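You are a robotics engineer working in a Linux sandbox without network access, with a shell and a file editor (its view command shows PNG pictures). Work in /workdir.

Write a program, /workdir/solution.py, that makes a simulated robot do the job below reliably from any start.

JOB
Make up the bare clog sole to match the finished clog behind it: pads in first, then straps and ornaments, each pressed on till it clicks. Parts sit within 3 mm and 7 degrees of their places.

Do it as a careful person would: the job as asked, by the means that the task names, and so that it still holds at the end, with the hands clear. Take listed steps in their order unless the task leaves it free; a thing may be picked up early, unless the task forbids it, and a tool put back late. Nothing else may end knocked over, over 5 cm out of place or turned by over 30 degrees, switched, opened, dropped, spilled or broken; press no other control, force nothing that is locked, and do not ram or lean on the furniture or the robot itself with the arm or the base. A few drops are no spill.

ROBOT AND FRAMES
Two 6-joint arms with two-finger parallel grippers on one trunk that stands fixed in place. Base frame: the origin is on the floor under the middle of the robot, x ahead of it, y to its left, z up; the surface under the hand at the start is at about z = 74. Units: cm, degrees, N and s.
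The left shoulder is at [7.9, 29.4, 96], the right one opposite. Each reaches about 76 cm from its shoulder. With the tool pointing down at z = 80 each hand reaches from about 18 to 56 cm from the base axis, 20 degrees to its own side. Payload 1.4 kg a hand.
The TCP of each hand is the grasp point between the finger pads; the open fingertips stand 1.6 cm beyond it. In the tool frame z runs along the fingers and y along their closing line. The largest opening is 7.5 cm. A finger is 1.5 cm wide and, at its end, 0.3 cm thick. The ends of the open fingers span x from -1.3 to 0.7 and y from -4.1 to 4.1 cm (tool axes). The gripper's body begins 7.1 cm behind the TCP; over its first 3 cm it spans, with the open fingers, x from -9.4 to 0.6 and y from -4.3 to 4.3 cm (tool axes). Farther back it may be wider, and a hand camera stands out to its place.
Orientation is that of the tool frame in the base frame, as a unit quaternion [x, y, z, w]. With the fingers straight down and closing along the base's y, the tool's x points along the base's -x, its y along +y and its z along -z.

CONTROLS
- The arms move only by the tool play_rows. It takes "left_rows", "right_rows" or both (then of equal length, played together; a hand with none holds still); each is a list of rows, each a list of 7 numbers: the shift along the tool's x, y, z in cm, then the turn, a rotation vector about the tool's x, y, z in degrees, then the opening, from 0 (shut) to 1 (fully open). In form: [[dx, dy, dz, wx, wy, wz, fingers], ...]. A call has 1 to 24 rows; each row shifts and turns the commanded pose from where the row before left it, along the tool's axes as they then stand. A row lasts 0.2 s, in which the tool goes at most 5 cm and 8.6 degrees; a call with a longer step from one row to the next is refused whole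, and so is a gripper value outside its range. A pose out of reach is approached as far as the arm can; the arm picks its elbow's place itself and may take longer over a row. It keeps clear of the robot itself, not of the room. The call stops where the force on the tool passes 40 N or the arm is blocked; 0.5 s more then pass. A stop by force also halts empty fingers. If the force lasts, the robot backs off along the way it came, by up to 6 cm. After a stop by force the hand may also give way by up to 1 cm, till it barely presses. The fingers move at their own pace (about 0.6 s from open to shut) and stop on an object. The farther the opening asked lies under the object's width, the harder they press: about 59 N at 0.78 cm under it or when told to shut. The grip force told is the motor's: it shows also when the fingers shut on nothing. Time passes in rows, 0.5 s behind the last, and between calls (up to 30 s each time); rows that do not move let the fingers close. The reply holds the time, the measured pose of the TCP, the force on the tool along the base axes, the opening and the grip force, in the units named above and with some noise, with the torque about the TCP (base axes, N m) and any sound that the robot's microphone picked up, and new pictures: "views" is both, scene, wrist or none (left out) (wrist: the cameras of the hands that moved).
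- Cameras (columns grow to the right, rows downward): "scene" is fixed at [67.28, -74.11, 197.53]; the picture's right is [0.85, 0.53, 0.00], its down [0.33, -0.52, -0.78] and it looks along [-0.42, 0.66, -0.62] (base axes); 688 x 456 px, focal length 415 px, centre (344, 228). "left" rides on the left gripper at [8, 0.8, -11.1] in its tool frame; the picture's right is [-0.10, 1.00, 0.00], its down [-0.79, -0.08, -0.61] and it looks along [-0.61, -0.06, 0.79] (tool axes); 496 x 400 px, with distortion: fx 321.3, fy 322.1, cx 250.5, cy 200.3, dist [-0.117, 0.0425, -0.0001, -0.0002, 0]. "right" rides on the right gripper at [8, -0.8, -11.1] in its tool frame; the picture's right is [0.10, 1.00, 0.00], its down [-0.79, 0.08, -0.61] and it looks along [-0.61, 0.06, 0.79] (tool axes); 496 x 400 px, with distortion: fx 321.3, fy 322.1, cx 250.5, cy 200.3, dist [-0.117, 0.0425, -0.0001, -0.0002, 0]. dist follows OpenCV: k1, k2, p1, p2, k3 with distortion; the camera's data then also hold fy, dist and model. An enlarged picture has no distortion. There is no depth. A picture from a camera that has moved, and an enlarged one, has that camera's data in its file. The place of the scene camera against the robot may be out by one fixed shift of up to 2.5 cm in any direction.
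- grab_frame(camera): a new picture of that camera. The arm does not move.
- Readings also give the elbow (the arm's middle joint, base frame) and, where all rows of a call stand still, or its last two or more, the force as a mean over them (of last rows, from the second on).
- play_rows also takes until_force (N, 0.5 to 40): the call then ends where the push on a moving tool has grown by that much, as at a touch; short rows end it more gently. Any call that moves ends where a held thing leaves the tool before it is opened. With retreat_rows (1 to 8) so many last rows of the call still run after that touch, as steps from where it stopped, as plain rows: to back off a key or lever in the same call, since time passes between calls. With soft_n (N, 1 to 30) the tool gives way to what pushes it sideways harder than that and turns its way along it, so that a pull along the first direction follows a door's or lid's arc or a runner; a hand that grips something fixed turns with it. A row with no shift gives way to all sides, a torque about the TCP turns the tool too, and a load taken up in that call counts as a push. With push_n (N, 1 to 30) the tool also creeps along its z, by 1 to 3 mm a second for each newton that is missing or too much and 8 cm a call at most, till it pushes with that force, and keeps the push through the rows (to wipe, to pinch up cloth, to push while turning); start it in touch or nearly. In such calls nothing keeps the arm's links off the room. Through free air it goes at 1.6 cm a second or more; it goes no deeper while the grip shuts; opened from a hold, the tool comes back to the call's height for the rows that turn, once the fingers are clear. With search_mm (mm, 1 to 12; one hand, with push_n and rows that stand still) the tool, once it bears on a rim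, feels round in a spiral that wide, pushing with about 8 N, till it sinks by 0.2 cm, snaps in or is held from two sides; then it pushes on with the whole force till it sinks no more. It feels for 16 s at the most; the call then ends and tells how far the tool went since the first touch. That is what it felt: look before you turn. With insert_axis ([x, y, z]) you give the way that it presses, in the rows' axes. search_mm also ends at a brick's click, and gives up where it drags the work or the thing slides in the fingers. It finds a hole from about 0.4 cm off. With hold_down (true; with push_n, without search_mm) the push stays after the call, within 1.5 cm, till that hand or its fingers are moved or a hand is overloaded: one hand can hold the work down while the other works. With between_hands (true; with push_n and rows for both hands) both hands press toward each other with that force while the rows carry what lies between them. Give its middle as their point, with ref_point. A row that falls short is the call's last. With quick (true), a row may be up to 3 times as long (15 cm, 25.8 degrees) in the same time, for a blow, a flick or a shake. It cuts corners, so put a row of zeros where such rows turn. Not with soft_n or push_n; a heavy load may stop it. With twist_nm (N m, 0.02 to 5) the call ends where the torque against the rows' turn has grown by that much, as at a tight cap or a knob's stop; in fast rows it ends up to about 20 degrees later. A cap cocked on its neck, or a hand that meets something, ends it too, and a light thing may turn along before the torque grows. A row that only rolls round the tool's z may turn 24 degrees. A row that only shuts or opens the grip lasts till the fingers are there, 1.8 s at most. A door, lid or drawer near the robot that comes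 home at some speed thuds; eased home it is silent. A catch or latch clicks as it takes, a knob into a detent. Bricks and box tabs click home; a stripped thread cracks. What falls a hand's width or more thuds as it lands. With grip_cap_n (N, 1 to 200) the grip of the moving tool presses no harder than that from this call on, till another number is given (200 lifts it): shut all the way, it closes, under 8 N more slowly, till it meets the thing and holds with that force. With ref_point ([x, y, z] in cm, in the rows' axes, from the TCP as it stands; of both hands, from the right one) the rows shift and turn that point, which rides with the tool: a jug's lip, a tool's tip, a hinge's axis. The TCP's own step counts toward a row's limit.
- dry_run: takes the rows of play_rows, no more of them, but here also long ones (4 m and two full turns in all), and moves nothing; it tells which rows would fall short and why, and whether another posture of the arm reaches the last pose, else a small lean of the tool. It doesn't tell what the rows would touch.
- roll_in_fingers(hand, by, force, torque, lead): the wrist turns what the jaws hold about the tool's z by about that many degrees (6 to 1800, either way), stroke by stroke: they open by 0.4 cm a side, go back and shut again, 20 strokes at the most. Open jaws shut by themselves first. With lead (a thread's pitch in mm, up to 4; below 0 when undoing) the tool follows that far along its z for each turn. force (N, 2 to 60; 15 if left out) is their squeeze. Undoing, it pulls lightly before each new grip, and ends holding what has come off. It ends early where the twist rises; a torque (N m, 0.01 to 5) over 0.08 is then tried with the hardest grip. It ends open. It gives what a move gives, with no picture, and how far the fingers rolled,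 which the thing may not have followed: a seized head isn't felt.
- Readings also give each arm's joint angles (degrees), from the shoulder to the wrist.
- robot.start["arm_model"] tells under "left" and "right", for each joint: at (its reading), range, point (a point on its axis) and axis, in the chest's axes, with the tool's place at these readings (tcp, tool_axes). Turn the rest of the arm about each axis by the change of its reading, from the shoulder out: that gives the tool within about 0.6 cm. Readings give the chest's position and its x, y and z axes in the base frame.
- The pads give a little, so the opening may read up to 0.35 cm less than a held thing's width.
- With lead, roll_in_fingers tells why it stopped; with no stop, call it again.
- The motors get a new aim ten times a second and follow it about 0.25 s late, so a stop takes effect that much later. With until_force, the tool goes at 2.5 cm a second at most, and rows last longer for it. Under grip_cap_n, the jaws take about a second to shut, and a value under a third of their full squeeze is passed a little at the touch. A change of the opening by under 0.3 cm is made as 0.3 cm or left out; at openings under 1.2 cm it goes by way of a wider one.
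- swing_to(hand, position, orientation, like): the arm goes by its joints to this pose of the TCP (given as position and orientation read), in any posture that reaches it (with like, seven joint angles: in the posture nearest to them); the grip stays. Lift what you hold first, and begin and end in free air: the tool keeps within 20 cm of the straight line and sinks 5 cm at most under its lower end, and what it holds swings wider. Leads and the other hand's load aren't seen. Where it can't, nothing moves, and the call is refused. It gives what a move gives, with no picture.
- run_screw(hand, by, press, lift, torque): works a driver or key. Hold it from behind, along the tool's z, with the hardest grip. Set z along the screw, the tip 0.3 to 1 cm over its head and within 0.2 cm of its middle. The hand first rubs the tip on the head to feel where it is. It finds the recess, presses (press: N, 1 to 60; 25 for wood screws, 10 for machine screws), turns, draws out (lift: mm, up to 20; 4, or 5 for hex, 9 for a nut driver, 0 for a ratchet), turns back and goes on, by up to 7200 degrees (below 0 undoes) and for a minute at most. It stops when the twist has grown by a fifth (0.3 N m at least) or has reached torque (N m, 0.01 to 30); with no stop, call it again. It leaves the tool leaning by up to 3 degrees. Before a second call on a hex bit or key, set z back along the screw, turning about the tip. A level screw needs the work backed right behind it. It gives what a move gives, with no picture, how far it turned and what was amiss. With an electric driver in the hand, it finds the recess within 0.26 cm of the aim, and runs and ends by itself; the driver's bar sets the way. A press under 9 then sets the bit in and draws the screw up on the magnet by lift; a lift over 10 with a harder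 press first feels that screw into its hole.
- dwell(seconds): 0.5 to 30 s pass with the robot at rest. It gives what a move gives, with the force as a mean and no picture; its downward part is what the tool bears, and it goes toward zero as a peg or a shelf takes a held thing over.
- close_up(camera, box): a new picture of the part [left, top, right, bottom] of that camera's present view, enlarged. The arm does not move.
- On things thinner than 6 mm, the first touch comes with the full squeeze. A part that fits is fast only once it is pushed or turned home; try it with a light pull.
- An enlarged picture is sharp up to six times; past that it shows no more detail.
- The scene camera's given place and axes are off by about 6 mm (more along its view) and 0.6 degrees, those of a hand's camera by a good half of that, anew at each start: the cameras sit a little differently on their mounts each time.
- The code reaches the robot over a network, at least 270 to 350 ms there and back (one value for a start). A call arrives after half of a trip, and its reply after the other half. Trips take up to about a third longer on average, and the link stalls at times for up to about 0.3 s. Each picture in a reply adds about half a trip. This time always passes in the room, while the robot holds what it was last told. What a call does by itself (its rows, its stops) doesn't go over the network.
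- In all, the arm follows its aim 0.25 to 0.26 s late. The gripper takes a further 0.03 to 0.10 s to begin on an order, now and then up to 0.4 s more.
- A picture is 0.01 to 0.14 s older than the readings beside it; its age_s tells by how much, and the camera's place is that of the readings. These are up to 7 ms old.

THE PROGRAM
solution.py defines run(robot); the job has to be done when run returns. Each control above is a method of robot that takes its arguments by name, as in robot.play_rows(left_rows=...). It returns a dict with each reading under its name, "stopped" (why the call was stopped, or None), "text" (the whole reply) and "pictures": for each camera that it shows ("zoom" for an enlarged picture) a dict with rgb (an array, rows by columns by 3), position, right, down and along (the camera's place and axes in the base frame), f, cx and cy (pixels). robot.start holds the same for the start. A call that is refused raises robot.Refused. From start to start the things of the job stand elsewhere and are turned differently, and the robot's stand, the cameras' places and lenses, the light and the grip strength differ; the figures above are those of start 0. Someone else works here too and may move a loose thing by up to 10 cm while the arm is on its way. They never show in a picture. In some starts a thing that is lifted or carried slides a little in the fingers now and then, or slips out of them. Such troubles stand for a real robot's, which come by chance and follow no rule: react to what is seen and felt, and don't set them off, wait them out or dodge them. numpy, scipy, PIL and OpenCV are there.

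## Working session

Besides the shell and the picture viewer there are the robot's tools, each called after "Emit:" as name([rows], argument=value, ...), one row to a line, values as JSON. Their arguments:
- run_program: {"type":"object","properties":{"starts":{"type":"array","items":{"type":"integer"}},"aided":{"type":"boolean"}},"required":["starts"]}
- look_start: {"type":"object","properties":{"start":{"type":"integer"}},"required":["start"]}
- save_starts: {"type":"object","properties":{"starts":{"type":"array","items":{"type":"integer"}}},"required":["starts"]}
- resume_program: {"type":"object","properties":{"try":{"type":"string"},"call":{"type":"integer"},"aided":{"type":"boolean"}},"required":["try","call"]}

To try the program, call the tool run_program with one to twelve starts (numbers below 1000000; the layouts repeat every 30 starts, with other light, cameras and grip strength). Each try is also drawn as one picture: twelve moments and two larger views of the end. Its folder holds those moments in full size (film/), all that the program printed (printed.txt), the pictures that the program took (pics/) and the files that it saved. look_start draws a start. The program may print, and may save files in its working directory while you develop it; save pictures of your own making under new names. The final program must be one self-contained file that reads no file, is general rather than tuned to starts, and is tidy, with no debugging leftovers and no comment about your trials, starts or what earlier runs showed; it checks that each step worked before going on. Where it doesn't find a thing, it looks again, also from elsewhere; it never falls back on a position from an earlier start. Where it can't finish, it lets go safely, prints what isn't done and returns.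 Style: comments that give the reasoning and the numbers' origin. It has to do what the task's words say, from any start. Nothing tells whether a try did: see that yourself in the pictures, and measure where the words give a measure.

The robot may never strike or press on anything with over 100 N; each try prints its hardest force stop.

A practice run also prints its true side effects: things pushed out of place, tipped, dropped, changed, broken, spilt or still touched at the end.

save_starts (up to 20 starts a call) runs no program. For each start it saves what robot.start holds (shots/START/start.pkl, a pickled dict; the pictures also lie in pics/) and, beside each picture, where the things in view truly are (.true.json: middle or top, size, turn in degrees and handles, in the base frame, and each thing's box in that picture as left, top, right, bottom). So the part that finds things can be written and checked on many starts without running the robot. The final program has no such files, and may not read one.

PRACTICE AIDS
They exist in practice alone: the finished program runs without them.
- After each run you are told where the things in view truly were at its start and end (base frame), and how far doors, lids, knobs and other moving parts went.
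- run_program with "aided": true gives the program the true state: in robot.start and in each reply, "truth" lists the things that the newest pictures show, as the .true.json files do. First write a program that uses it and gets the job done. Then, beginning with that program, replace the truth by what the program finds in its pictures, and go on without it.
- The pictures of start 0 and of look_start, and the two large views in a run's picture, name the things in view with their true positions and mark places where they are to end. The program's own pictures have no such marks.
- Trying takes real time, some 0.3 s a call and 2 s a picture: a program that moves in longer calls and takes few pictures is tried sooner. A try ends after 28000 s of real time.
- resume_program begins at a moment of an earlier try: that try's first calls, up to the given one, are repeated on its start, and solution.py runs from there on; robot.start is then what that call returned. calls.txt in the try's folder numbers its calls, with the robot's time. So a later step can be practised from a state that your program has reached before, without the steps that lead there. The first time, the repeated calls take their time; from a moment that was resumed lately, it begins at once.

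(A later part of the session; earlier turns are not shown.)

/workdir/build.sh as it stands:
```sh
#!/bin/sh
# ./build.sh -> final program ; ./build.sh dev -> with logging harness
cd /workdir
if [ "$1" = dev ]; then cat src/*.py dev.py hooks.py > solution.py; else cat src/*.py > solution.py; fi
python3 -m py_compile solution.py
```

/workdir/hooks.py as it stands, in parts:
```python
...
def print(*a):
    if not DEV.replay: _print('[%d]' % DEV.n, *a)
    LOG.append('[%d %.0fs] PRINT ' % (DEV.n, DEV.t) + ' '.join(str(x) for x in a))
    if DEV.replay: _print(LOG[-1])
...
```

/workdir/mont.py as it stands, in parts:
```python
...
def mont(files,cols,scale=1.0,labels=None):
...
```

Emit:
run_program(starts=[187,193,201,199,205,196,185,189,239,182,188,195])

```text
start 187: the program ran to its end; ended at 1063 s after 681 calls; force stops 0; side effects: none; picture: runs/037_start187/film.png
truly, at the start (base frame, cm): bare clog sole middle [57.9, 6.9, 75.7], turned -112.0 degrees; round clog pad middle [59.1, -18.4, 74.4], turned -152.0 degrees; long clog pad middle [41.0, -4.9, 74.4], turned -115.0 degrees; yellow clog strap middle [58.4, 24.7, 76.2], turned -91.0 degrees; brass ornament middle [45.5, 2.4, 74.4], turned -55.0 degrees; red clog strap middle [60.1, 35.1, 76.8], turned -63.0 degrees; flower ornament middle [40.2, -11.9, 74.4], turned 3.0 degrees; blue clog strap middle [47.1, 27.1, 75.0], turned 105.0 degrees; brass ornament middle [38.9, -16.8, 74.4], turned -71.0 degrees; knob rose middle [54.3, -47.0, 74.4], turned -90.0 degrees; keyhole shield middle [53.8, -53.0, 74.4], turned -90.0 degrees
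truly, at the end (base frame, cm): bare clog sole middle [57.4, 7.0, 75.7], turned -112.0 degrees; round clog pad middle [60.4, 14.5, 77.2], turned -113.0 degrees; long clog pad middle [55.5, 2.2, 77.2], turned -112.0 degrees; yellow clog strap middle [54.4, -1.0, 78.6], turned -112.0 degrees; brass ornament middle [56.9, 6.1, 83.1], turned -21.0 degrees; red clog strap middle [55.7, 2.5, 79.2], turned -112.0 degrees; flower ornament middle [55.7, 2.5, 81.9], turned -52.0 degrees; blue clog strap middle [56.9, 6.1, 79.8], turned 68.0 degrees; brass ornament middle [54.4, -1.0, 80.8], turned -54.0 degrees; knob rose middle [54.3, -47.0, 74.4], turned -90.0 degrees; red tape gun middle [55.7, 49.2, 76.9], turned 5.0 degrees; latch follower middle [54.3, -59.2, 75.1], turned -90.0 degrees; small brown carton back bottom flap middle [43.7, 73.0, 75.1], turned to 0.0 degrees (shut 90.0, open 0.0); latch bolt middle [60.4, -54.3, 74.9], turned -90.0 degrees
truly, parts that move: small brown carton back wall turns from 90 (shut) to 0 (open) degrees: 178 at the start, 178 to 178 on the way, 178 at the end; small brown carton right top flap turns from 90 (shut) to 0 (open) degrees: -0 at the start, -0 to -0 on the way, -0 at the end; small brown carton back bottom flap turns from 90 (shut) to 0 (open) degrees: 0 at the start, 0 to 0 on the way, 0 at the end; small brown carton right bottom flap turns from 90 (shut) to 0 (open) degrees: -0 at the start, -0 to -0 on the way, -0 at the end; small brown carton right wall turns from 90 (shut) to 0 (open) degrees: 2 at the start, 2 to 2 on the way, 2 at the end; small brown carton back top flap turns from 90 (shut) to 0 (open) degrees: 0 at the start, 0 to 0 on the way, 0 at the end
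The clog is made up.

start 193: the program ran to its end; ended at 1719 s after 1255 calls; force stops 0; side effects: none; picture: runs/037_start193/film.png
truly, at the start (base frame, cm): bare clog sole middle [59.3, 7.9, 75.7], turned -94.0 degrees; round clog pad middle [65.2, -9.7, 74.4], turned -74.0 degrees; long clog pad middle [50.9, -17.4, 74.4], turned -85.0 degrees; yellow clog strap middle [57.4, 27.1, 76.2], turned -114.0 degrees; brass ornament middle [45.6, -3.2, 74.4], turned 110.0 degrees; red clog strap middle [72.0, 26.2, 76.8], turned -79.0 degrees; flower ornament middle [42.6, -13.5, 74.4], turned -58.0 degrees; blue clog strap middle [47.3, 31.8, 77.4], turned -105.0 degrees; brass ornament middle [43.6, -8.6, 74.4], turned -120.0 degrees; red tape gun middle [55.7, 49.2, 76.9], turned 5.0 degrees; small brown carton right bottom flap middle [44.1, 69.5, 74.4], turned to -0.0 degrees (shut 90.0, open 0.0); small brown carton back bottom flap middle [43.7, 73.0, 75.1], turned to 0.0 degrees (shut 90.0, open 0.0); knob rose middle [54.3, -47.0, 74.4], turned -90.0 degrees; small brown carton right wall middle [52.3, 69.5, 74.4], turned to 2.0 degrees (shut 90.0, open 0.0); small brown carton back wall middle [52.3, 73.0, 75.1], turned to 178.0 degrees (shut 90.0, open 0.0); keyhole shield middle [53.8, -53.0, 74.4], turned -90.0 degrees
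truly, at the end (base frame, cm): bare clog sole middle [59.5, 7.7, 75.7], turned -92.0 degrees; round clog pad middle [59.6, 15.7, 77.2], turned -92.0 degrees; long clog pad middle [59.6, 2.6, 77.2], turned -93.0 degrees; yellow clog strap middle [59.4, -0.9, 78.6], turned -93.0 degrees; brass ornament middle [59.4, -0.9, 80.8], turned 148.0 degrees; red clog strap middle [59.4, 2.9, 79.2], turned -93.0 degrees; flower ornament middle [59.4, 2.9, 81.9], turned -32.0 degrees; blue clog strap middle [59.4, 6.7, 79.8], turned -93.0 degrees; brass ornament middle [59.4, 6.7, 83.1], turned 7.0 degrees; knob rose middle [54.3, -47.0, 74.4], turned -90.0 degrees; keyhole shield middle [53.8, -53.0, 74.4], turned -90.0 degrees; red tape gun middle [55.7, 49.2, 76.9], turned 5.0 degrees; latch follower middle [54.3, -59.2, 75.1], turned -90.0 degrees; latch bolt middle [60.4, -54.3, 74.9], turned -90.0 degrees; small brown carton back bottom flap middle [43.7, 73.0, 75.1], turned to 0.0 degrees (shut 90.0, open 0.0)
truly, parts that move: small brown carton right bottom flap turns from 90 (shut) to 0 (open) degrees: -0 at the start, -0 to -0 on the way, -0 at the end; small brown carton back bottom flap turns from 90 (shut) to 0 (open) degrees: 0 at the start, 0 to 0 on the way, 0 at the end; small brown carton right wall turns from 90 (shut) to 0 (open) degrees: 2 at the start, 2 to 2 on the way, 2 at the end; small brown carton back wall turns from 90 (shut) to 0 (open) degrees: 178 at the start, 178 to 178 on the way, 178 at the end; small brown carton right top flap turns from 90 (shut) to 0 (open) degrees: -0 at the start, -0 to -0 on the way, -0 at the end
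The long pad: the sole was not where it had been seen.
The round pad: it was not where it had been seen.
The brass ornament: it didn't go into its hole.
The brass ornament: it didn't go into its hole.
The clog is made up.

start 201: the program ran to its end; ended at 1148 s after 747 calls; force stops 0; side effects: none; picture: runs/037_start201/film.png
truly, at the start (base frame, cm): bare clog sole middle [59.3, 18.1, 75.7], turned -107.0 degrees; round clog pad middle [64.6, -2.9, 74.4], turned -121.0 degrees; long clog pad middle [52.6, -9.5, 74.4], turned -90.0 degrees; yellow clog strap middle [67.9, 36.1, 76.2], turned -79.0 degrees; brass ornament middle [47.7, 8.1, 74.4], turned -52.0 degrees; red clog strap middle [63.0, 43.9, 76.8], turned -87.0 degrees; flower ornament middle [39.4, -4.6, 74.4], turned -92.0 degrees; blue clog strap middle [50.3, 40.8, 77.4], turned -100.0 degrees; brass ornament middle [47.0, -10.5, 74.4], turned -68.0 degrees; red tape gun middle [55.7, 59.2, 76.9], turned 5.0 degrees; knob rose middle [54.3, -37.0, 74.4], turned -90.0 degrees; small brown carton right bottom flap middle [44.1, 79.5, 74.4], turned to -0.0 degrees (shut 90.0, open 0.0); small brown carton back bottom flap middle [43.7, 83.0, 75.1], turned to 0.0 degrees (shut 90.0, open 0.0)
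truly, at the end (base frame, cm): bare clog sole middle [59.5, 18.1, 75.7], turned -106.0 degrees; round clog pad middle [61.8, 25.8, 77.2], turned -106.0 degrees; long clog pad middle [58.3, 13.0, 77.2], turned -107.0 degrees; yellow clog strap middle [57.3, 9.7, 78.6], turned -106.0 degrees; brass ornament middle [59.1, 17.1, 83.1], turned -18.0 degrees; red clog strap middle [58.3, 13.4, 79.2], turned -106.0 degrees; flower ornament middle [58.3, 13.4, 81.9], turned 73.0 degrees; blue clog strap middle [59.1, 17.1, 79.8], turned -107.0 degrees; brass ornament middle [57.3, 9.7, 80.8], turned -48.0 degrees; keyhole shield middle [53.8, -43.0, 74.4], turned -90.0 degrees; latch follower middle [54.3, -49.2, 75.1], turned -90.0 degrees; knob rose middle [54.3, -37.0, 74.4], turned -90.0 degrees; latch bolt middle [60.4, -44.2, 74.9], turned -90.0 degrees; red tape gun middle [55.7, 59.2, 76.9], turned 5.0 degrees
truly, parts that move: small brown carton right bottom flap turns from 90 (shut) to 0 (open) degrees: -0 at the start, -0 to -0 on the way, -0 at the end; small brown carton back bottom flap turns from 90 (shut) to 0 (open) degrees: 0 at the start, 0 to 0 on the way, 0 at the end; small brown carton back top flap turns from 90 (shut) to 0 (open) degrees: 0 at the start, 0 to 0 on the way, 0 at the end; small brown carton back wall turns from 90 (shut) to 0 (open) degrees: 178 at the start, 178 to 178 on the way, 178 at the end
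The long pad: it was not where it had been seen.
The clog is made up.

start 199: the program ran to its end; ended at 3564 s after 2101 calls; force stops 0; side effects: none; picture: runs/037_start199/film.png
truly, at the start (base frame, cm): bare clog sole middle [53.9, 8.4, 75.7], turned -86.0 degrees; round clog pad middle [51.4, -9.2, 74.4], turned -116.0 degrees; long clog pad middle [65.2, 3.1, 74.4], turned -80.0 degrees; yellow clog strap middle [61.7, 26.2, 76.2], turned -94.0 degrees; brass ornament middle [42.1, 3.2, 74.4], turned -84.0 degrees; red clog strap middle [61.4, 39.3, 76.8], turned -81.0 degrees; flower ornament middle [41.6, -7.5, 74.4], turned -78.0 degrees; blue clog strap middle [42.9, 21.1, 77.4], turned -125.0 degrees; brass ornament middle [45.2, -12.1, 74.4], turned -122.0 degrees; red tape gun middle [55.7, 54.2, 76.9], turned 5.0 degrees; small brown carton right bottom flap middle [44.1, 74.5, 74.4], turned to -0.0 degrees (shut 90.0, open 0.0); small brown carton back bottom flap middle [43.7, 78.0, 75.1], turned to 0.0 degrees (shut 90.0, open 0.0); knob rose middle [54.3, -42.0, 74.4], turned -90.0 degrees
truly, at the end (base frame, cm): bare clog sole middle [52.6, 9.7, 75.7], turned -89.0 degrees; round clog pad middle [52.5, 17.6, 77.2], turned -90.0 degrees; long clog pad middle [52.8, 4.5, 77.2], turned -89.0 degrees; yellow clog strap middle [52.9, 1.1, 78.6], turned -89.0 degrees; brass ornament middle [43.4, 12.4, 74.4], turned -165.0 degrees; red clog strap middle [52.7, 4.9, 79.2], turned -89.0 degrees; flower ornament middle [52.7, 4.9, 81.9], turned -27.0 degrees; blue clog strap middle [51.2, 11.3, 78.4], turned -138.0 degrees; brass ornament middle [52.9, 1.1, 80.8], turned -89.0 degrees; knob rose middle [54.3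, -42.0, 74.4], turned -90.0 degrees; keyhole shield middle [53.8, -48.0, 74.4], turned -90.0 degrees; latch follower middle [54.3, -54.2, 75.1], turned -90.0 degrees; red tape gun middle [55.7, 54.2, 76.9], turned 5.0 degrees; latch bolt middle [60.4, -49.3, 74.9], turned -90.0 degrees
truly, parts that move: small brown carton right bottom flap turns from 90 (shut) to 0 (open) degrees: -0 at the start, -0 to -0 on the way, -0 at the end; small brown carton back bottom flap turns from 90 (shut) to 0 (open) degrees: 0 at the start, 0 to 0 on the way, 0 at the end; small brown carton back top flap turns from 90 (shut) to 0 (open) degrees: 0 at the start, 0 to 0 on the way, 0 at the end; small brown carton back wall turns from 90 (shut) to 0 (open) degrees: 178 at the start, 178 to 178 on the way, 178 at the end; small brown carton right wall turns from 90 (shut) to 0 (open) degrees: 2 at the start, 2 to 2 on the way, 2 at the end; small brown carton right top flap turns from 90 (shut) to 0 (open) degrees: -0 at the start, -0 to -0 on the way, -0 at the end
The long pad: the fingers didn't shut on it as they should.
The round pad: it was not where it had been seen.
The brass ornament: the sole was not where it had been seen.
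The brass ornament: the sole was not where it had been seen.
The brass ornament: the sole was not where it had been seen.
The brass ornament: it didn't click.
The brass ornament: it didn't click.
The brass ornament: the sole is nowhere to be seen.
The brass ornament: it didn't click.
The brass ornament: the sole was not where it had been seen.
The brass ornament: the sole was not where it had been seen.
The brass ornament: the sole was not where it had been seen.
The brass ornament: the sole was not where it had been seen.
The brass ornament: the sole was not where it had been seen.
The brass ornament: the fingers didn't come to rest beside it.
The brass ornament: it didn't click.
The brass ornament: it didn't click.
The brass ornament: the sole was not where it had been seen.
The brass ornament: the sole was not where it had been seen.
The brass ornament: the sole was not where it had been seen.
The brass ornament: the fingers didn't come to rest beside it.
The brass ornament: the sole was not where it had been seen.
The brass ornament is given up.
Not done: brass ornament.

start 205: the program ran to its end; ended at 1191 s after 763 calls; force stops 0; side effects: none; picture: runs/037_start205/film.png
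truly, at the start (base frame, cm): bare clog sole middle [54.0, 14.7, 75.7], turned -84.0 degrees; round clog pad middle [65.7, 4.4, 74.4], turned -115.0 degrees; long clog pad middle [52.5, -3.9, 74.4], turned -103.0 degrees; yellow clog strap middle [57.1, 31.2, 76.2], turned -77.0 degrees; brass ornament middle [42.9, 15.0, 74.4], turned -93.0 degrees; red clog strap middle [58.7, 43.2, 75.0], turned -38.0 degrees; flower ornament middle [43.3, 3.5, 74.4], turned -112.0 degrees; blue clog strap middle [44.8, 32.7, 77.4], turned -118.0 degrees; brass ornament middle [50.2, -12.2, 74.4], turned -62.0 degrees; red tape gun middle [55.7, 59.2, 76.9], turned 5.0 degrees; knob rose middle [54.3, -37.0, 74.4], turned -90.0 degrees; small brown carton right bottom flap middle [44.1, 79.5, 74.4], turned to -0.0 degrees (shut 90.0, open 0.0)
truly, at the end (base frame, cm): bare clog sole middle [54.0, 14.7, 75.7], turned -84.0 degrees; round clog pad middle [53.0, 22.6, 77.2], turned 96.0 degrees; long clog pad middle [54.8, 9.5, 77.2], turned -84.0 degrees; yellow clog strap middle [55.2, 6.2, 78.6], turned -84.0 degrees; brass ornament middle [54.0, 13.7, 83.1], turned 52.0 degrees; red clog strap middle [54.6, 10.0, 79.2], turned 96.0 degrees; flower ornament middle [54.6, 10.0, 81.9], turned 36.0 degrees; blue clog strap middle [54.0, 13.7, 79.8], turned -84.0 degrees; brass ornament middle [55.2, 6.2, 80.8], turned 36.0 degrees; keyhole shield middle [53.8, -43.0, 74.4], turned -90.0 degrees; knob rose middle [54.3, -37.0, 74.4], turned -90.0 degrees; latch bolt middle [60.4, -44.3, 74.9], turned -90.0 degrees; red tape gun middle [55.7, 59.2, 76.9], turned 5.0 degrees
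truly, parts that move: small brown carton right bottom flap turns from 90 (shut) to 0 (open) degrees: -0 at the start, -0 to -0 on the way, -0 at the end; small brown carton back wall turns from 90 (shut) to 0 (open) degrees: 178 at the start, 178 to 178 on the way, 178 at the end; small brown carton back top flap turns from 90 (shut) to 0 (open) degrees: 0 at the start, 0 to 0 on the way, 0 at the end; small brown carton back bottom flap turns from 90 (shut) to 0 (open) degrees: 0 at the start, 0 to 0 on the way, 0 at the end; small brown carton right top flap turns from 90 (shut) to 0 (open) degrees: -0 at the start, -0 to -0 on the way, -0 at the end; small brown carton right wall turns from 90 (shut) to 0 (open) degrees: 2 at the start, 2 to 2 on the way, 2 at the end
The brass ornament: it slipped out of the fingers.
The clog is made up.

start 196: the program ran to its end; ended at 1059 s after 690 calls; force stops 0; side effects: none; picture: runs/037_start196/film.png
truly, at the start (base frame, cm): bare clog sole middle [36.0, 7.2, 75.7], turned -74.0 degrees; round clog pad middle [38.9, -16.4, 74.4], turned -89.0 degrees; long clog pad middle [30.3, -17.5, 74.4], turned -71.0 degrees; yellow clog strap middle [40.2, 28.7, 76.2], turned -75.0 degrees; brass ornament middle [19.6, -7.8, 74.4], turned -80.0 degrees; red clog strap middle [52.6, 30.4, 76.8], turned -84.0 degrees; flower ornament middle [32.3, -10.8, 74.4], turned -91.0 degrees; blue clog strap middle [25.6, 27.4, 75.0], turned -102.0 degrees; brass ornament middle [19.1, -12.0, 74.4], turned -161.0 degrees; red tape gun middle [35.7, 49.2, 76.9], turned 5.0 degrees; knob rose middle [34.3, -47.0, 74.4], turned -90.0 degrees; small brown carton right wall middle [32.3, 69.5, 74.4], turned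 to 2.0 degrees (shut 90.0, open 0.0); small brown carton right bottom flap middle [24.1, 69.5, 74.4], turned to -0.0 degrees (shut 90.0, open 0.0); small brown carton right top flap middle [40.6, 69.5, 74.4], turned to -0.0 degrees (shut 90.0, open 0.0); small brown carton back wall middle [32.3, 73.0, 75.1], turned to 178.0 degrees (shut 90.0, open 0.0); keyhole shield middle [33.8, -53.0, 74.4], turned -90.0 degrees
truly, at the end (base frame, cm): bare clog sole middle [36.1, 7.1, 75.7], turned -74.0 degrees; round clog pad middle [33.7, 14.8, 77.2], turned -75.0 degrees; long clog pad middle [37.8, 2.1, 77.2], turned -74.0 degrees; yellow clog strap middle [38.7, -1.1, 78.6], turned -74.0 degrees; brass ornament middle [38.7, -1.1, 80.8], turned -31.0 degrees; red clog strap middle [37.5, 2.5, 79.2], turned -74.0 degrees; flower ornament middle [37.5, 2.5, 81.9], turned -14.0 degrees; blue clog strap middle [36.2, 6.1, 79.8], turned 106.0 degrees; brass ornament middle [36.2, 6.1, 83.1], turned 96.0 degrees; knob rose middle [34.3, -47.0, 74.4], turned -90.0 degrees; red tape gun middle [35.7, 49.2, 76.9], turned 5.0 degrees; keyhole shield middle [33.8, -53.0, 74.4], turned -90.0 degrees; latch bolt middle [40.4, -54.3, 74.9], turned -90.0 degrees; latch follower middle [34.3, -59.2, 75.1], turned -90.0 degrees; dead bolt middle [46.3, -55.8, 75.2], turned -90.0 degrees; small brown carton right bottom flap middle [24.1, 69.5, 74.4], turned to -0.0 degrees (shut 90.0, open 0.0)
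truly, parts that move: small brown carton right wall turns from 90 (shut) to 0 (open) degrees: 2 at the start, 2 to 2 on the way, 2 at the end; small brown carton right bottom flap turns from 90 (shut) to 0 (open) degrees: -0 at the start, -0 to -0 on the way, -0 at the end; small brown carton right top flap turns from 90 (shut) to 0 (open) degrees: -0 at the start, -0 to -0 on the way, -0 at the end; small brown carton back wall turns from 90 (shut) to 0 (open) degrees: 178 at the start, 178 to 178 on the way, 178 at the end; small brown carton back bottom flap turns from 90 (shut) to 0 (open) degrees: 0 at the start, 0 to 0 on the way, 0 at the end; small brown carton back top flap turns from 90 (shut) to 0 (open) degrees: 0 at the start, 0 to 0 on the way, 0 at the end
The clog is made up.

start 185: the program ran to its end; ended at 991 s after 641 calls; force stops 0; side effects: none; picture: runs/037_start185/film.png
truly, at the start (base frame, cm): bare clog sole middle [33.5, 7.1, 75.7], turned -100.0 degrees; round clog pad middle [39.4, -16.9, 74.4], turned -47.0 degrees; long clog pad middle [30.1, -15.8, 74.4], turned -89.0 degrees; yellow clog strap middle [38.6, 27.3, 75.0], turned 106.0 degrees; brass ornament middle [21.3, 4.7, 74.4], turned -118.0 degrees; red clog strap middle [41.5, 33.9, 76.8], turned -86.0 degrees; flower ornament middle [24.3, -16.1, 74.4], turned -87.0 degrees; blue clog strap middle [22.3, 26.5, 77.4], turned -80.0 degrees; brass ornament middle [22.8, -8.2, 74.4], turned 177.0 degrees; knob rose middle [34.3, -47.0, 74.4], turned -90.0 degrees; finished clog middle [57.8, 5.5, 82.8], turned -90.0 degrees; snib slide middle [52.0, -48.7, 75.0], turned -90.0 degrees; latch bolt middle [40.4, -54.3, 74.9], turned -90.0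 degrees; dead bolt middle [46.3, -55.8, 75.2], turned -90.0 degrees; pattern riser middle [57.8, 5.5, 76.0], turned -90.0 degrees; thumb nut middle [57.8, -50.0, 74.6], turned -90.0 degrees
truly, at the end (base frame, cm): bare clog sole middle [33.4, 7.1, 75.7], turned -100.0 degrees; round clog pad middle [34.7, 14.9, 77.2], turned 81.0 degrees; long clog pad middle [32.8, 1.9, 77.2], turned -100.0 degrees; yellow clog strap middle [32.2, -1.5, 78.6], turned -100.0 degrees; brass ornament middle [32.2, -1.5, 80.8], turned 111.0 degrees; red clog strap middle [32.7, 2.3, 79.2], turned -100.0 degrees; flower ornament middle [32.7, 2.3, 81.9], turned -100.0 degrees; blue clog strap middle [33.1, 6.1, 79.8], turned -100.0 degrees; brass ornament middle [33.1, 6.1, 83.1], turned -163.0 degrees; knob rose middle [34.3, -47.0, 74.4], turned -90.0 degrees; red tape gun middle [35.7, 49.2, 76.9], turned 5.0 degrees; keyhole shield middle [33.8, -53.0, 74.4], turned -90.0 degrees; latch follower middle [34.3, -59.2, 75.1], turned -90.0 degrees; latch bolt middle [40.4, -54.3, 74.9], turned -90.0 degrees; dead bolt middle [46.3, -55.8, 75.2], turned -90.0 degrees; snib slide middle [52.0, -48.7, 75.0], turned -90.0 degrees
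truly, parts that move: small brown carton back bottom flap turns from 90 (shut) to 0 (open) degrees: 0 at the start, 0 to 0 on the way, 0 at the end; small brown carton back wall turns from 90 (shut) to 0 (open) degrees: 178 at the start, 178 to 178 on the way, 178 at the end; small brown carton back top flap turns from 90 (shut) to 0 (open) degrees: 0 at the start, 0 to 0 on the way, 0 at the end; small brown carton right bottom flap turns from 90 (shut) to 0 (open) degrees: -0 at the start, -0 to -0 on the way, -0 at the end; small brown carton right wall turns from 90 (shut) to 0 (open) degrees: 2 at the start, 2 to 2 on the way, 2 at the end; small brown carton right top flap turns from 90 (shut) to 0 (open) degrees: -0 at the start, -0 to -0 on the way, -0 at the end
The clog is made up.

start 189: the program ran to its end; ended at 1038 s after 686 calls; force stops 0; side effects: none; picture: runs/037_start189/film.png
truly, at the start (base frame, cm): bare clog sole middle [40.1, 7.0, 75.7], turned 11.0 degrees; round clog pad middle [56.2, -15.2, 74.4], turned -66.0 degrees; long clog pad middle [37.6, -5.4, 74.4], turned -59.0 degrees; yellow clog strap middle [40.7, 19.9, 76.2], turned -100.0 degrees; brass ornament middle [43.6, -4.1, 74.4], turned -92.0 degrees; red clog strap middle [58.5, 32.4, 76.8], turned -59.0 degrees; flower ornament middle [47.4, -19.5, 74.4], turned -103.0 degrees; blue clog strap middle [40.3, 26.3, 77.4], turned -81.0 degrees; brass ornament middle [36.1, -17.6, 74.4], turned -110.0 degrees; knob rose middle [44.3, -47.0, 74.4], turned -90.0 degrees; finished clog middle [67.8, 5.5, 82.8], turned -90.0 degrees
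truly, at the end (base frame, cm): bare clog sole middle [40.1, 7.1, 75.7], turned 11.0 degrees; round clog pad middle [32.3, 5.5, 77.2], turned 9.0 degrees; long clog pad middle [45.1, 8.4, 77.3], turned 11.0 degrees; yellow clog strap middle [48.5, 9.0, 78.6], turned -169.0 degrees; brass ornament middle [41.1, 7.2, 83.1], turned 39.0 degrees; red clog strap middle [44.8, 8.1, 79.2], turned -169.0 degrees; flower ornament middle [44.8, 8.1, 81.9], turned -49.0 degrees; blue clog strap middle [41.1, 7.2, 79.8], turned -169.0 degrees; brass ornament middle [48.5, 9.0, 80.8], turned -65.0 degrees; knob rose middle [44.3, -47.0, 74.4], turned -90.0 degrees; red tape gun middle [45.7, 49.2, 76.9], turned 5.0 degrees; keyhole shield middle [43.8, -53.0, 74.4], turned -90.0 degrees; latch follower middle [44.3, -59.2, 75.1], turned -90.0 degrees; latch bolt middle [50.4, -54.3, 74.9], turned -90.0 degrees; small brown carton back bottom flap middle [33.7, 73.0, 75.1], turned to 0.0 degrees (shut 90.0, open 0.0); dead bolt middle [56.3, -55.8, 75.2], turned -90.0 degrees
truly, parts that move: small brown carton back bottom flap turns from 90 (shut) to 0 (open) degrees: 0 at the start, 0 to 0 on the way, 0 at the end; small brown carton back wall turns from 90 (shut) to 0 (open) degrees: 178 at the start, 178 to 178 on the way, 178 at the end; small brown carton right bottom flap turns from 90 (shut) to 0 (open) degrees: -0 at the start, -0 to -0 on the way, -0 at the end; small brown carton right wall turns from 90 (shut) to 0 (open) degrees: 2 at the start, 2 to 2 on the way, 2 at the end; small brown carton right top flap turns from 90 (shut) to 0 (open) degrees: -0 at the start, -0 to -0 on the way, -0 at the end; small brown carton back top flap turns from 90 (shut) to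 0 (open) degrees: 0 at the start, 0 to 0 on the way, 0 at the end
The clog is made up.

start 239: the program ran to its end; ended at 876 s after 592 calls; force stops 0; side effects: none; picture: runs/037_start239/film.png
truly, at the start (base frame, cm): bare clog sole middle [45.3, 10.1, 75.7], turned -89.0 degrees; round clog pad middle [57.0, -0.4, 74.4], turned 107.0 degrees; long clog pad middle [32.7, 3.3, 74.4], turned 156.0 degrees; yellow clog strap middle [55.2, 23.9, 76.2], turned -83.0 degrees; brass ornament middle [29.5, -2.9, 74.4], turned -82.0 degrees; red clog strap middle [60.0, 29.6, 76.8], turned -82.0 degrees; flower ornament middle [39.1, -7.5, 74.4], turned -111.0 degrees; blue clog strap middle [40.5, 32.1, 77.4], turned -66.0 degrees; brass ornament middle [40.8, -13.2, 74.4], turned -44.0 degrees; knob rose middle [44.3, -42.0, 74.4], turned -90.0 degrees; finished clog middle [67.8, 10.5, 82.8], turned -90.0 degrees; pattern riser middle [67.8, 10.5, 76.0], turned -90.0 degrees
truly, at the end (base frame, cm): bare clog sole middle [45.3, 10.1, 75.7], turned -89.0 degrees; round clog pad middle [45.0, 18.2, 77.2], turned 91.0 degrees; long clog pad middle [45.5, 4.9, 77.2], turned 91.0 degrees; yellow clog strap middle [45.7, 1.5, 78.6], turned -89.0 degrees; brass ornament middle [45.2, 9.1, 83.1], turned -131.0 degrees; red clog strap middle [45.5, 5.3, 79.2], turned -88.0 degrees; flower ornament middle [45.5, 5.3, 81.9], turned -149.0 degrees; blue clog strap middle [45.2, 9.1, 79.8], turned -89.0 degrees; brass ornament middle [45.7, 1.5, 80.8], turned 3.0 degrees; knob rose middle [44.3, -42.0, 74.4], turned -90.0 degrees; keyhole shield middle [43.8, -48.0, 74.4], turned -90.0 degrees; latch follower middle [44.3, -54.2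, 75.1], turned -90.0 degrees; red tape gun middle [45.7, 54.2, 76.9], turned 5.0 degrees; latch bolt middle [50.4, -49.3, 74.9], turned -90.0 degrees; dead bolt middle [56.3, -50.8, 75.2], turned -90.0 degrees; small brown carton right bottom flap middle [34.1, 74.5, 74.4], turned to -0.0 degrees (shut 90.0, open 0.0)
truly, parts that move: small brown carton right bottom flap turns from 90 (shut) to 0 (open) degrees: -0 at the start, -0 to -0 on the way, -0 at the end; small brown carton right wall turns from 90 (shut) to 0 (open) degrees: 2 at the start, 2 to 2 on the way, 2 at the end; small brown carton back bottom flap turns from 90 (shut) to 0 (open) degrees: 0 at the start, 0 to 0 on the way, 0 at the end; small brown carton right top flap turns from 90 (shut) to 0 (open) degrees: -0 at the start, -0 to -0 on the way, -0 at the end
The round pad: it was not where it had been seen.
The clog is made up.

start 182: the program ran to its end; ended at 1171 s after 735 calls; force stops 0; side effects: none; picture: runs/037_start182/film.png
truly, at the start (base frame, cm): bare clog sole middle [51.8, 14.2, 75.7], turned -94.0 degrees; round clog pad middle [46.9, -5.7, 74.4], turned -81.0 degrees; long clog pad middle [40.2, -3.3, 74.4], turned 89.0 degrees; yellow clog strap middle [54.7, 33.5, 75.0], turned -125.0 degrees; brass ornament middle [40.9, 15.6, 74.4], turned -118.0 degrees; red clog strap middle [44.4, 43.6, 75.0], turned 112.0 degrees; flower ornament middle [39.2, 5.7, 74.4], turned -68.0 degrees; blue clog strap middle [35.2, 36.0, 77.4], turned -82.0 degrees; brass ornament middle [29.7, -11.0, 74.4], turned -75.0 degrees; latch follower middle [44.3, -49.2, 75.1], turned -90.0 degrees; keyhole shield middle [43.8, -43.0, 74.4], turned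 -90.0 degrees; knob rose middle [44.3, -37.0, 74.4], turned -90.0 degrees; latch bolt middle [50.4, -44.2, 74.9], turned -90.0 degrees; dead bolt middle [56.3, -45.7, 75.2], turned -90.0 degrees; snib slide middle [62.0, -38.7, 75.0], turned -90.0 degrees; finished clog middle [67.8, 15.5, 82.8], turned -90.0 degrees
truly, at the end (base frame, cm): bare clog sole middle [51.8, 14.2, 75.7], turned -95.0 degrees; round clog pad middle [52.4, 22.2, 77.2], turned -94.0 degrees; long clog pad middle [51.5, 8.9, 77.2], turned -94.0 degrees; yellow clog strap middle [51.4, 5.6, 78.6], turned 85.0 degrees; brass ornament middle [51.6, 13.2, 83.1], turned -167.0 degrees; red clog strap middle [51.5, 9.4, 79.2], turned 86.0 degrees; flower ornament middle [51.5, 9.4, 81.9], turned 85.0 degrees; blue clog strap middle [51.6, 13.2, 79.8], turned -95.0 degrees; brass ornament middle [51.4, 5.6, 80.8], turned -67.0 degrees; keyhole shield middle [43.8, -43.0, 74.4], turned -90.0 degrees; latch follower middle [44.3, -49.2, 75.1], turned -90.0 degrees; knob rose middle [44.3, -37.0, 74.4], turned -90.0 degrees; latch bolt middle [50.4, -44.2, 74.9], turned -90.0 degrees; red tape gun middle [45.7, 59.2, 76.9], turned 5.0 degrees; dead bolt middle [56.3, -45.7, 75.2], turned -90.0 degrees; snib slide middle [62.0, -38.7, 75.0], turned -90.0 degrees
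truly, parts that move: small brown carton right bottom flap turns from 90 (shut) to 0 (open) degrees: -0 at the start, -0 to -0 on the way, -0 at the end; small brown carton back top flap turns from 90 (shut) to 0 (open) degrees: 0 at the start, 0 to 0 on the way, 0 at the end
The yellow strap: it was not where it had been seen.
The red strap: the way down is no longer free.
The clog is made up.

start 188: the program ran to its end; ended at 1221 s after 790 calls; force stops 0; side effects: none; picture: runs/037_start188/film.png
truly, at the start (base frame, cm): bare clog sole middle [46.9, 16.5, 75.7], turned -90.0 degrees; round clog pad middle [61.2, 0.3, 74.4], turned -111.0 degrees; long clog pad middle [47.0, -8.4, 74.4], turned -72.0 degrees; yellow clog strap middle [58.8, 27.0, 76.2], turned -89.0 degrees; brass ornament middle [34.8, 12.0, 74.4], turned -82.0 degrees; red clog strap middle [56.5, 45.0, 75.0], turned 169.0 degrees; flower ornament middle [35.9, -0.2, 74.4], turned 18.0 degrees; blue clog strap middle [42.4, 39.8, 75.0], turned 71.0 degrees; brass ornament middle [40.4, -7.1, 74.4], turned -66.0 degrees; knob rose middle [49.3, -37.0, 74.4], turned -90.0 degrees; red tape gun middle [50.7, 59.2, 76.9], turned 5.0 degrees; small brown carton right bottom flap middle [39.1, 79.5, 74.4], turned to -0.0 degrees (shut 90.0, open 0.0)
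truly, at the end (base frame, cm): bare clog sole middle [46.8, 16.5, 75.7], turned -90.0 degrees; round clog pad middle [46.7, 24.5, 77.2], turned -89.0 degrees; long clog pad middle [47.0, 11.4, 77.2], turned -91.0 degrees; yellow clog strap middle [47.1, 7.9, 78.6], turned -90.0 degrees; brass ornament middle [47.1, 7.9, 80.8], turned -85.0 degrees; red clog strap middle [46.9, 11.7, 79.2], turned -90.0 degrees; flower ornament middle [46.9, 11.7, 81.9], turned -30.0 degrees; blue clog strap middle [46.7, 15.5, 79.8], turned 90.0 degrees; brass ornament middle [46.7, 15.5, 83.1], turned 0.0 degrees; keyhole shield middle [48.8, -43.0, 74.4], turned -90.0 degrees; latch follower middle [49.3, -49.2, 75.1], turned -90.0 degrees; knob rose middle [49.3, -37.0, 74.4], turned -90.0 degrees; latch bolt middle [55.4, -44.3, 74.9], turned -90.0 degrees; red tape gun middle [50.7, 59.2, 76.9], turned 5.0 degrees; dead bolt middle [61.3, -45.8, 75.2], turned -90.0 degrees
truly, parts that move: small brown carton right bottom flap turns from 90 (shut) to 0 (open) degrees: -0 at the start, -0 to -0 on the way, -0 at the end; small brown carton back wall turns from 90 (shut) to 0 (open) degrees: 178 at the start, 178 to 178 on the way, 178 at the end; small brown carton back top flap turns from 90 (shut) to 0 (open) degrees: 0 at the start, 0 to 0 on the way, 0 at the end; small brown carton back bottom flap turns from 90 (shut) to 0 (open) degrees: 0 at the start, 0 to 0 on the way, 0 at the end; small brown carton right wall turns from 90 (shut) to 0 (open) degrees: 2 at the start, 2 to 2 on the way, 2 at the end
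The long pad: it was not where it had been seen.
The brass ornament: it didn't click.
The clog is made up.

start 195: the program ran to its end; ended at 1063 s after 708 calls; force stops 0; side effects: none; picture: runs/037_start195/film.png
truly, at the start (base frame, cm): bare clog sole middle [49.6, 17.2, 75.7], turned -100.0 degrees; round clog pad middle [60.7, -5.8, 74.4], turned -90.0 degrees; long clog pad middle [41.3, -8.9, 74.4], turned -47.0 degrees; yellow clog strap middle [61.7, 31.7, 76.2], turned -119.0 degrees; brass ornament middle [34.0, 6.3, 74.4], turned -75.0 degrees; red clog strap middle [43.8, 40.2, 75.0], turned -100.0 degrees; flower ornament middle [50.0, -11.1, 74.4], turned -122.0 degrees; blue clog strap middle [36.1, 25.1, 77.4], turned -91.0 degrees; brass ornament middle [38.8, 2.6, 74.4], turned -105.0 degrees; finished clog middle [72.8, 15.5, 82.8], turned -90.0 degrees; pattern riser middle [72.8, 15.5, 76.0], turned -90.0 degrees; knob rose middle [49.3, -37.0, 74.4], turned -90.0 degrees
truly, at the end (base frame, cm): bare clog sole middle [49.5, 17.2, 75.7], turned -100.0 degrees; long clog pad middle [48.7, 12.0, 77.2], turned -100.0 degrees; yellow clog strap middle [48.2, 8.7, 78.6], turned -100.0 degrees; brass ornament middle [48.2, 8.7, 80.8], turned -146.0 degrees; red clog strap middle [48.8, 12.5, 79.2], turned 80.0 degrees; flower ornament middle [48.8, 12.5, 81.9], turned -101.0 degrees; blue clog strap middle [49.2, 16.2, 79.8], turned -101.0 degrees; brass ornament middle [49.2, 16.2, 83.1], turned -18.0 degrees; keyhole shield middle [48.8, -43.0, 74.4], turned -90.0 degrees; knob rose middle [49.3, -37.0, 74.4], turned -90.0 degrees; latch bolt middle [55.4, -44.3, 74.9], turned -90.0 degrees; red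 tape gun middle [50.7, 59.2, 76.9], turned 5.0 degrees; dead bolt middle [61.3, -45.8, 75.2], turned -90.0 degrees
truly, parts that move: small brown carton right bottom flap turns from 90 (shut) to 0 (open) degrees: -0 at the start, -0 to -0 on the way, -0 at the end; small brown carton right wall turns from 90 (shut) to 0 (open) degrees: 2 at the start, 2 to 2 on the way, 2 at the end; small brown carton right top flap turns from 90 (shut) to 0 (open) degrees: -0 at the start, -0 to -0 on the way, -0 at the end; small brown carton back bottom flap turns from 90 (shut) to 0 (open) degrees: 0 at the start, 0 to 0 on the way, 0 at the end; small brown carton back wall turns from 90 (shut) to 0 (open) degrees: 178 at the start, 178 to 178 on the way, 178 at the end; small brown carton back top flap turns from 90 (shut) to 0 (open) degrees: 0 at the start, 0 to 0 on the way, 0 at the end
The clog is made up.
```

```bash
cd /workdir && ls runs/036_start210 runs/036_start210/film; ls runs/036_start210/pics | tail -5
```

```text
runs/036_start210:
calls.txt
film
film.png
pics
printed.txt
solution.py

runs/036_start210/film:
00_0s.png
01_43s.png
02_82s.png
03_115s.png
04_161s.png
05_232s.png
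06_321s.png
07_446s.png
08_613s.png
09_716s.png
10_838s.png
11_971s.png
683_zoom.png
685_left.json
685_left.png
686_zoom.json
686_zoom.png
```

```bash
cd /workdir && md5sum solution.py solution_036.py && ls runs/037_start199 && wc -l runs/037_start199/calls.txt && sed -n 1,5p runs/037_start199/calls.txt | cut -c1-250 && grep -n -i "snap\|thud\|click\|stop" runs/037_start199/calls.txt | cut -c1-200 | head -30; ls runs/037_start199/pics | wc -l
```

```text
50b770d0d2345a2afe8b2b143d6afd42  solution.py
50b770d0d2345a2afe8b2b143d6afd42  solution_036.py
calls.txt
film
film.png
pics
printed.txt
solution.py
2101 runs/037_start199/calls.txt
1 3.6 s play_rows
2 7.7 s play_rows
3 9.1 s play_rows
4 12.3 s play_rows
5 13.6 s play_rows
1208
```

View /workdir/runs/037_start199/film.png

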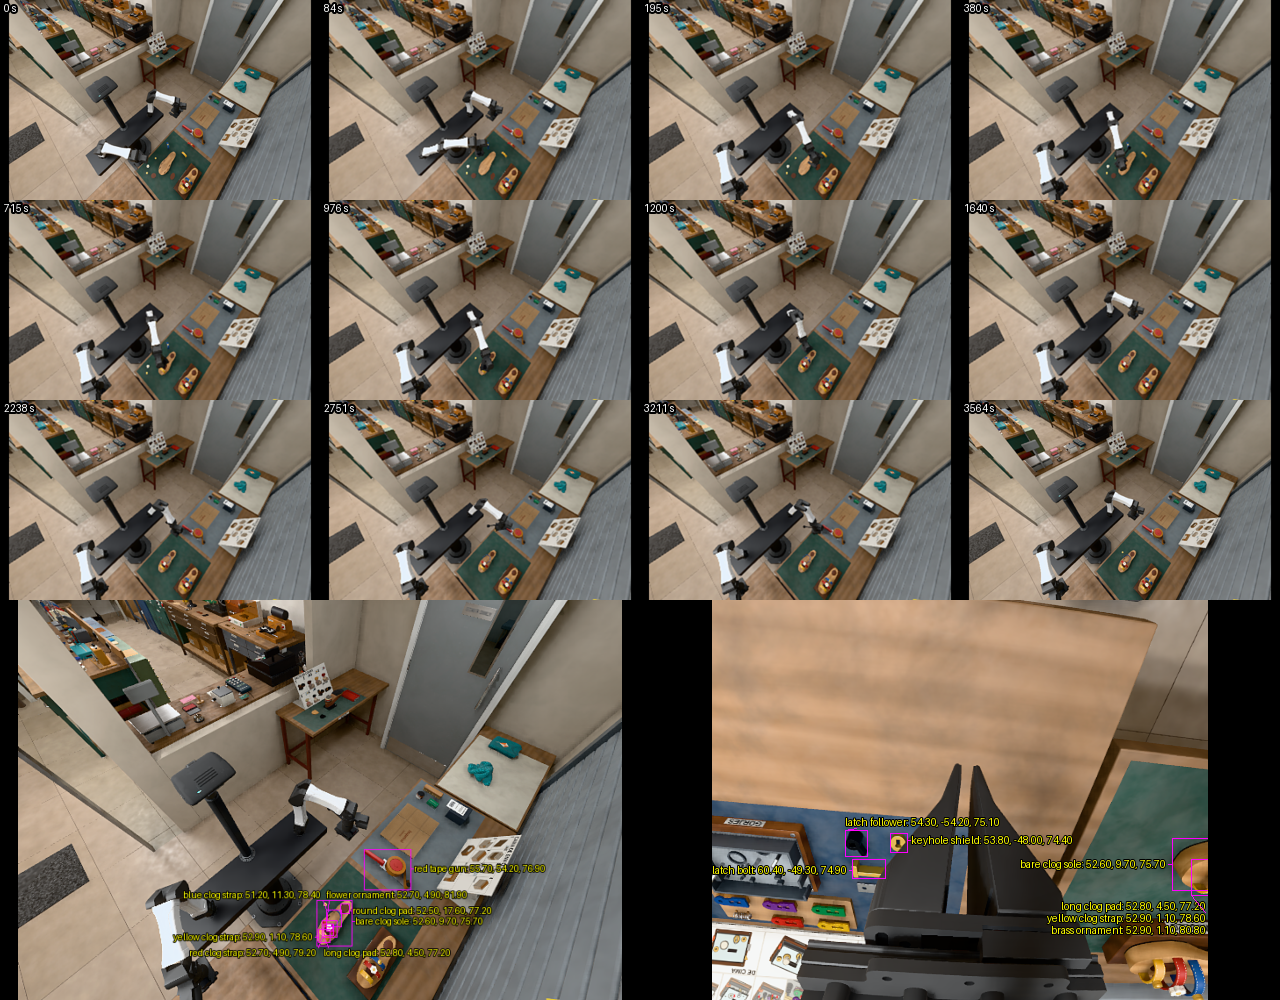

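```bash
cd /workdir && ./build.sh dev && cat mont.py | head -30; python3 - <<'E'
import os,re
fs=sorted([f for f in os.listdir('runs/037_start199/pics') if f.endswith('.png')],key=lambda f:int(f.split('_')[0]))
print(len(fs)); print([f[:-4] for f in fs if 480<int(f.split('_')[0])<1000])
E
```

```text
import sys,cv2,numpy as np
def mont(files,cols,scale=1.0,labels=None):
    ims=[cv2.imread(f) if isinstance(f,str) else f for f in files]
    h=max(i.shape[0] for i in ims);w=max(i.shape[1] for i in ims)
    rows=(len(ims)+cols-1)//cols
    M=np.zeros((rows*h,cols*w,3),np.uint8)
    for k,i in enumerate(ims):
        if i.ndim==2:i=cv2.cvtColor(i,cv2.COLOR_GRAY2BGR)
        i=i.copy()
        if labels: cv2.putText(i,str(labels[k]),(3,16),0,0.55,(255,0,255),2)
        M[k//cols*h:k//cols*h+i.shape[0],k%cols*w:k%cols*w+i.shape[1]]=i
    if scale!=1: M=cv2.resize(M,None,fx=scale,fy=scale,interpolation=cv2.INTER_AREA if scale<1 else cv2.INTER_CUBIC)
    return M
if __name__=='__main__':
    out,cols,scale=sys.argv[1],int(sys.argv[2]),float(sys.argv[3])
    fs=sys.argv[4:]
    cv2.imwrite(out,mont(fs,cols,scale,[f.split('/')[-3][-8:]+' '+f.split('/')[-1][:-4] for f in fs]))
604
['481_zoom', '487_left', '488_zoom', '508_left', '509_zoom', '511_left', '512_zoom', '518_left', '519_zoom', '522_left', '523_zoom', '525_left', '527_left', '528_zoom', '535_left', '536_zoom', '554_left', '555_zoom', '557_left', '558_zoom', '581_left', '582_zoom', '585_left', '586_zoom', '588_left', '590_left', '591_zoom', '597_left', '598_zoom', '618_left', '619_zoom', '621_left', '622_zoom', '647_left', '648_zoom', '651_left', '652_zoom', '654_left', '656_left', '657_zoom', '663_left', '664_zoom', '670_left', '671_zoom', '678_left', '679_zoom', '685_left', '686_zoom', '692_left', '693_zoom', '701_left',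 '702_zoom', '708_left', '709_zoom', '715_left', '716_zoom', '727_left', '728_zoom', '730_left', '731_zoom', '755_left', '756_zoom', '760_left', '761_zoom', '763_left', '765_left', '767_left', '780_left', '781_zoom', '783_left', '784_zoom', '801_left', '802_zoom', '805_left', '806_zoom', '808_left', '810_left', '812_left', '827_left', '828_zoom', '830_left', '831_zoom', '848_left', '849_zoom', '852_left', '853_zoom', '855_left', '857_left', '859_left', '861_left', '876_left', '878_zoom', '880_left', '881_zoom', '898_left', '899_zoom', '903_left', '904_zoom', '906_left', '908_left', '909_zoom', '915_left', '916_zoom', '934_left', '936_left', '939_left', '941_left', '943_left', '945_left', '947_left', '949_left', '951_left', '954_right', '956_right', '958_right', '962_left', '964_left', '977_left', '978_zoom', '980_left', '981_zoom', '997_left', '998_zoom']
```

Emit:
run_program(starts=[199], aided=true)

```text
start 199: the program ran to its end; ended at 1038 s after 661 calls; force stops 0; side effects: none; picture: runs/038_start199/film.png
truly, at the start (base frame, cm): bare clog sole middle [53.9, 8.4, 75.7], turned -86.0 degrees; round clog pad middle [51.4, -9.2, 74.4], turned -116.0 degrees; long clog pad middle [65.2, 3.1, 74.4], turned -80.0 degrees; yellow clog strap middle [61.7, 26.2, 76.2], turned -94.0 degrees; brass ornament middle [42.1, 3.2, 74.4], turned -84.0 degrees; red clog strap middle [61.4, 39.3, 76.8], turned -81.0 degrees; flower ornament middle [41.6, -7.5, 74.4], turned -78.0 degrees; blue clog strap middle [42.9, 21.1, 77.4], turned -125.0 degrees; brass ornament middle [45.2, -12.1, 74.4], turned -122.0 degrees; red tape gun middle [55.7, 54.2, 76.9], turned 5.0 degrees; small brown carton right bottom flap middle [44.1, 74.5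, 74.4], turned to -0.0 degrees (shut 90.0, open 0.0); small brown carton back bottom flap middle [43.7, 78.0, 75.1], turned to 0.0 degrees (shut 90.0, open 0.0); knob rose middle [54.3, -42.0, 74.4], turned -90.0 degrees
truly, at the end (base frame, cm): bare clog sole middle [53.9, 8.4, 75.7], turned -87.0 degrees; round clog pad middle [53.2, 16.4, 77.2], turned -87.0 degrees; long clog pad middle [54.4, 3.2, 77.2], turned -86.0 degrees; yellow clog strap middle [54.6, -0.1, 78.6], turned -87.0 degrees; brass ornament middle [53.8, 7.4, 83.1], turned -72.0 degrees; red clog strap middle [54.2, 3.6, 79.2], turned -87.0 degrees; flower ornament middle [54.2, 3.6, 81.9], turned -27.0 degrees; blue clog strap middle [53.8, 7.4, 79.8], turned -87.0 degrees; brass ornament middle [54.6, -0.1, 80.8], turned -86.0 degrees; knob rose middle [54.3, -42.0, 74.4], turned -90.0 degrees; keyhole shield middle [53.8, -48.0, 74.4], turned -90.0 degrees; red tape gun middle [55.7, 54.2, 76.9], turned 5.0 degrees; latch bolt middle [60.4, -49.3, 74.9], turned -90.0 degrees
truly, parts that move: small brown carton right bottom flap turns from 90 (shut) to 0 (open) degrees: -0 at the start, -0 to -0 on the way, -0 at the end; small brown carton back bottom flap turns from 90 (shut) to 0 (open) degrees: 0 at the start, 0 to 0 on the way, 0 at the end; small brown carton back top flap turns from 90 (shut) to 0 (open) degrees: 0 at the start, 0 to 0 on the way, 0 at the end; small brown carton back wall turns from 90 (shut) to 0 (open) degrees: 178 at the start, 178 to 178 on the way, 178 at the end
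[661] The clog is made up.
[661] cpu 43
```

```bash
cd /workdir && python3 - <<'E'
import os,cv2
from mont import mont
d='runs/037_start199/pics/'
fs=sorted([f for f in os.listdir(d) if f.endswith('left.png')],key=lambda f:int(f.split('_')[0]))
sel=[f for f in fs if 400<int(f.split('_')[0])<770]
print([f.split('_')[0] for f in sel])
sel=sel[:30]
cv2.imwrite('v/a.png',mont([d+f for f in sel],6,0.55,[f[:-9] for f in sel]))
E
```

```text
['404', '407', '419', '423', '427', '429', '436', '458', '461', '470', '474', '478', '480', '487', '508', '511', '518', '522', '525', '527', '535', '554', '557', '581', '585', '588', '590', '597', '618', '621', '647', '651', '654', '656', '663', '670', '678', '685', '692', '701', '708', '715', '727', '730', '755', '760', '763', '765', '767']
```

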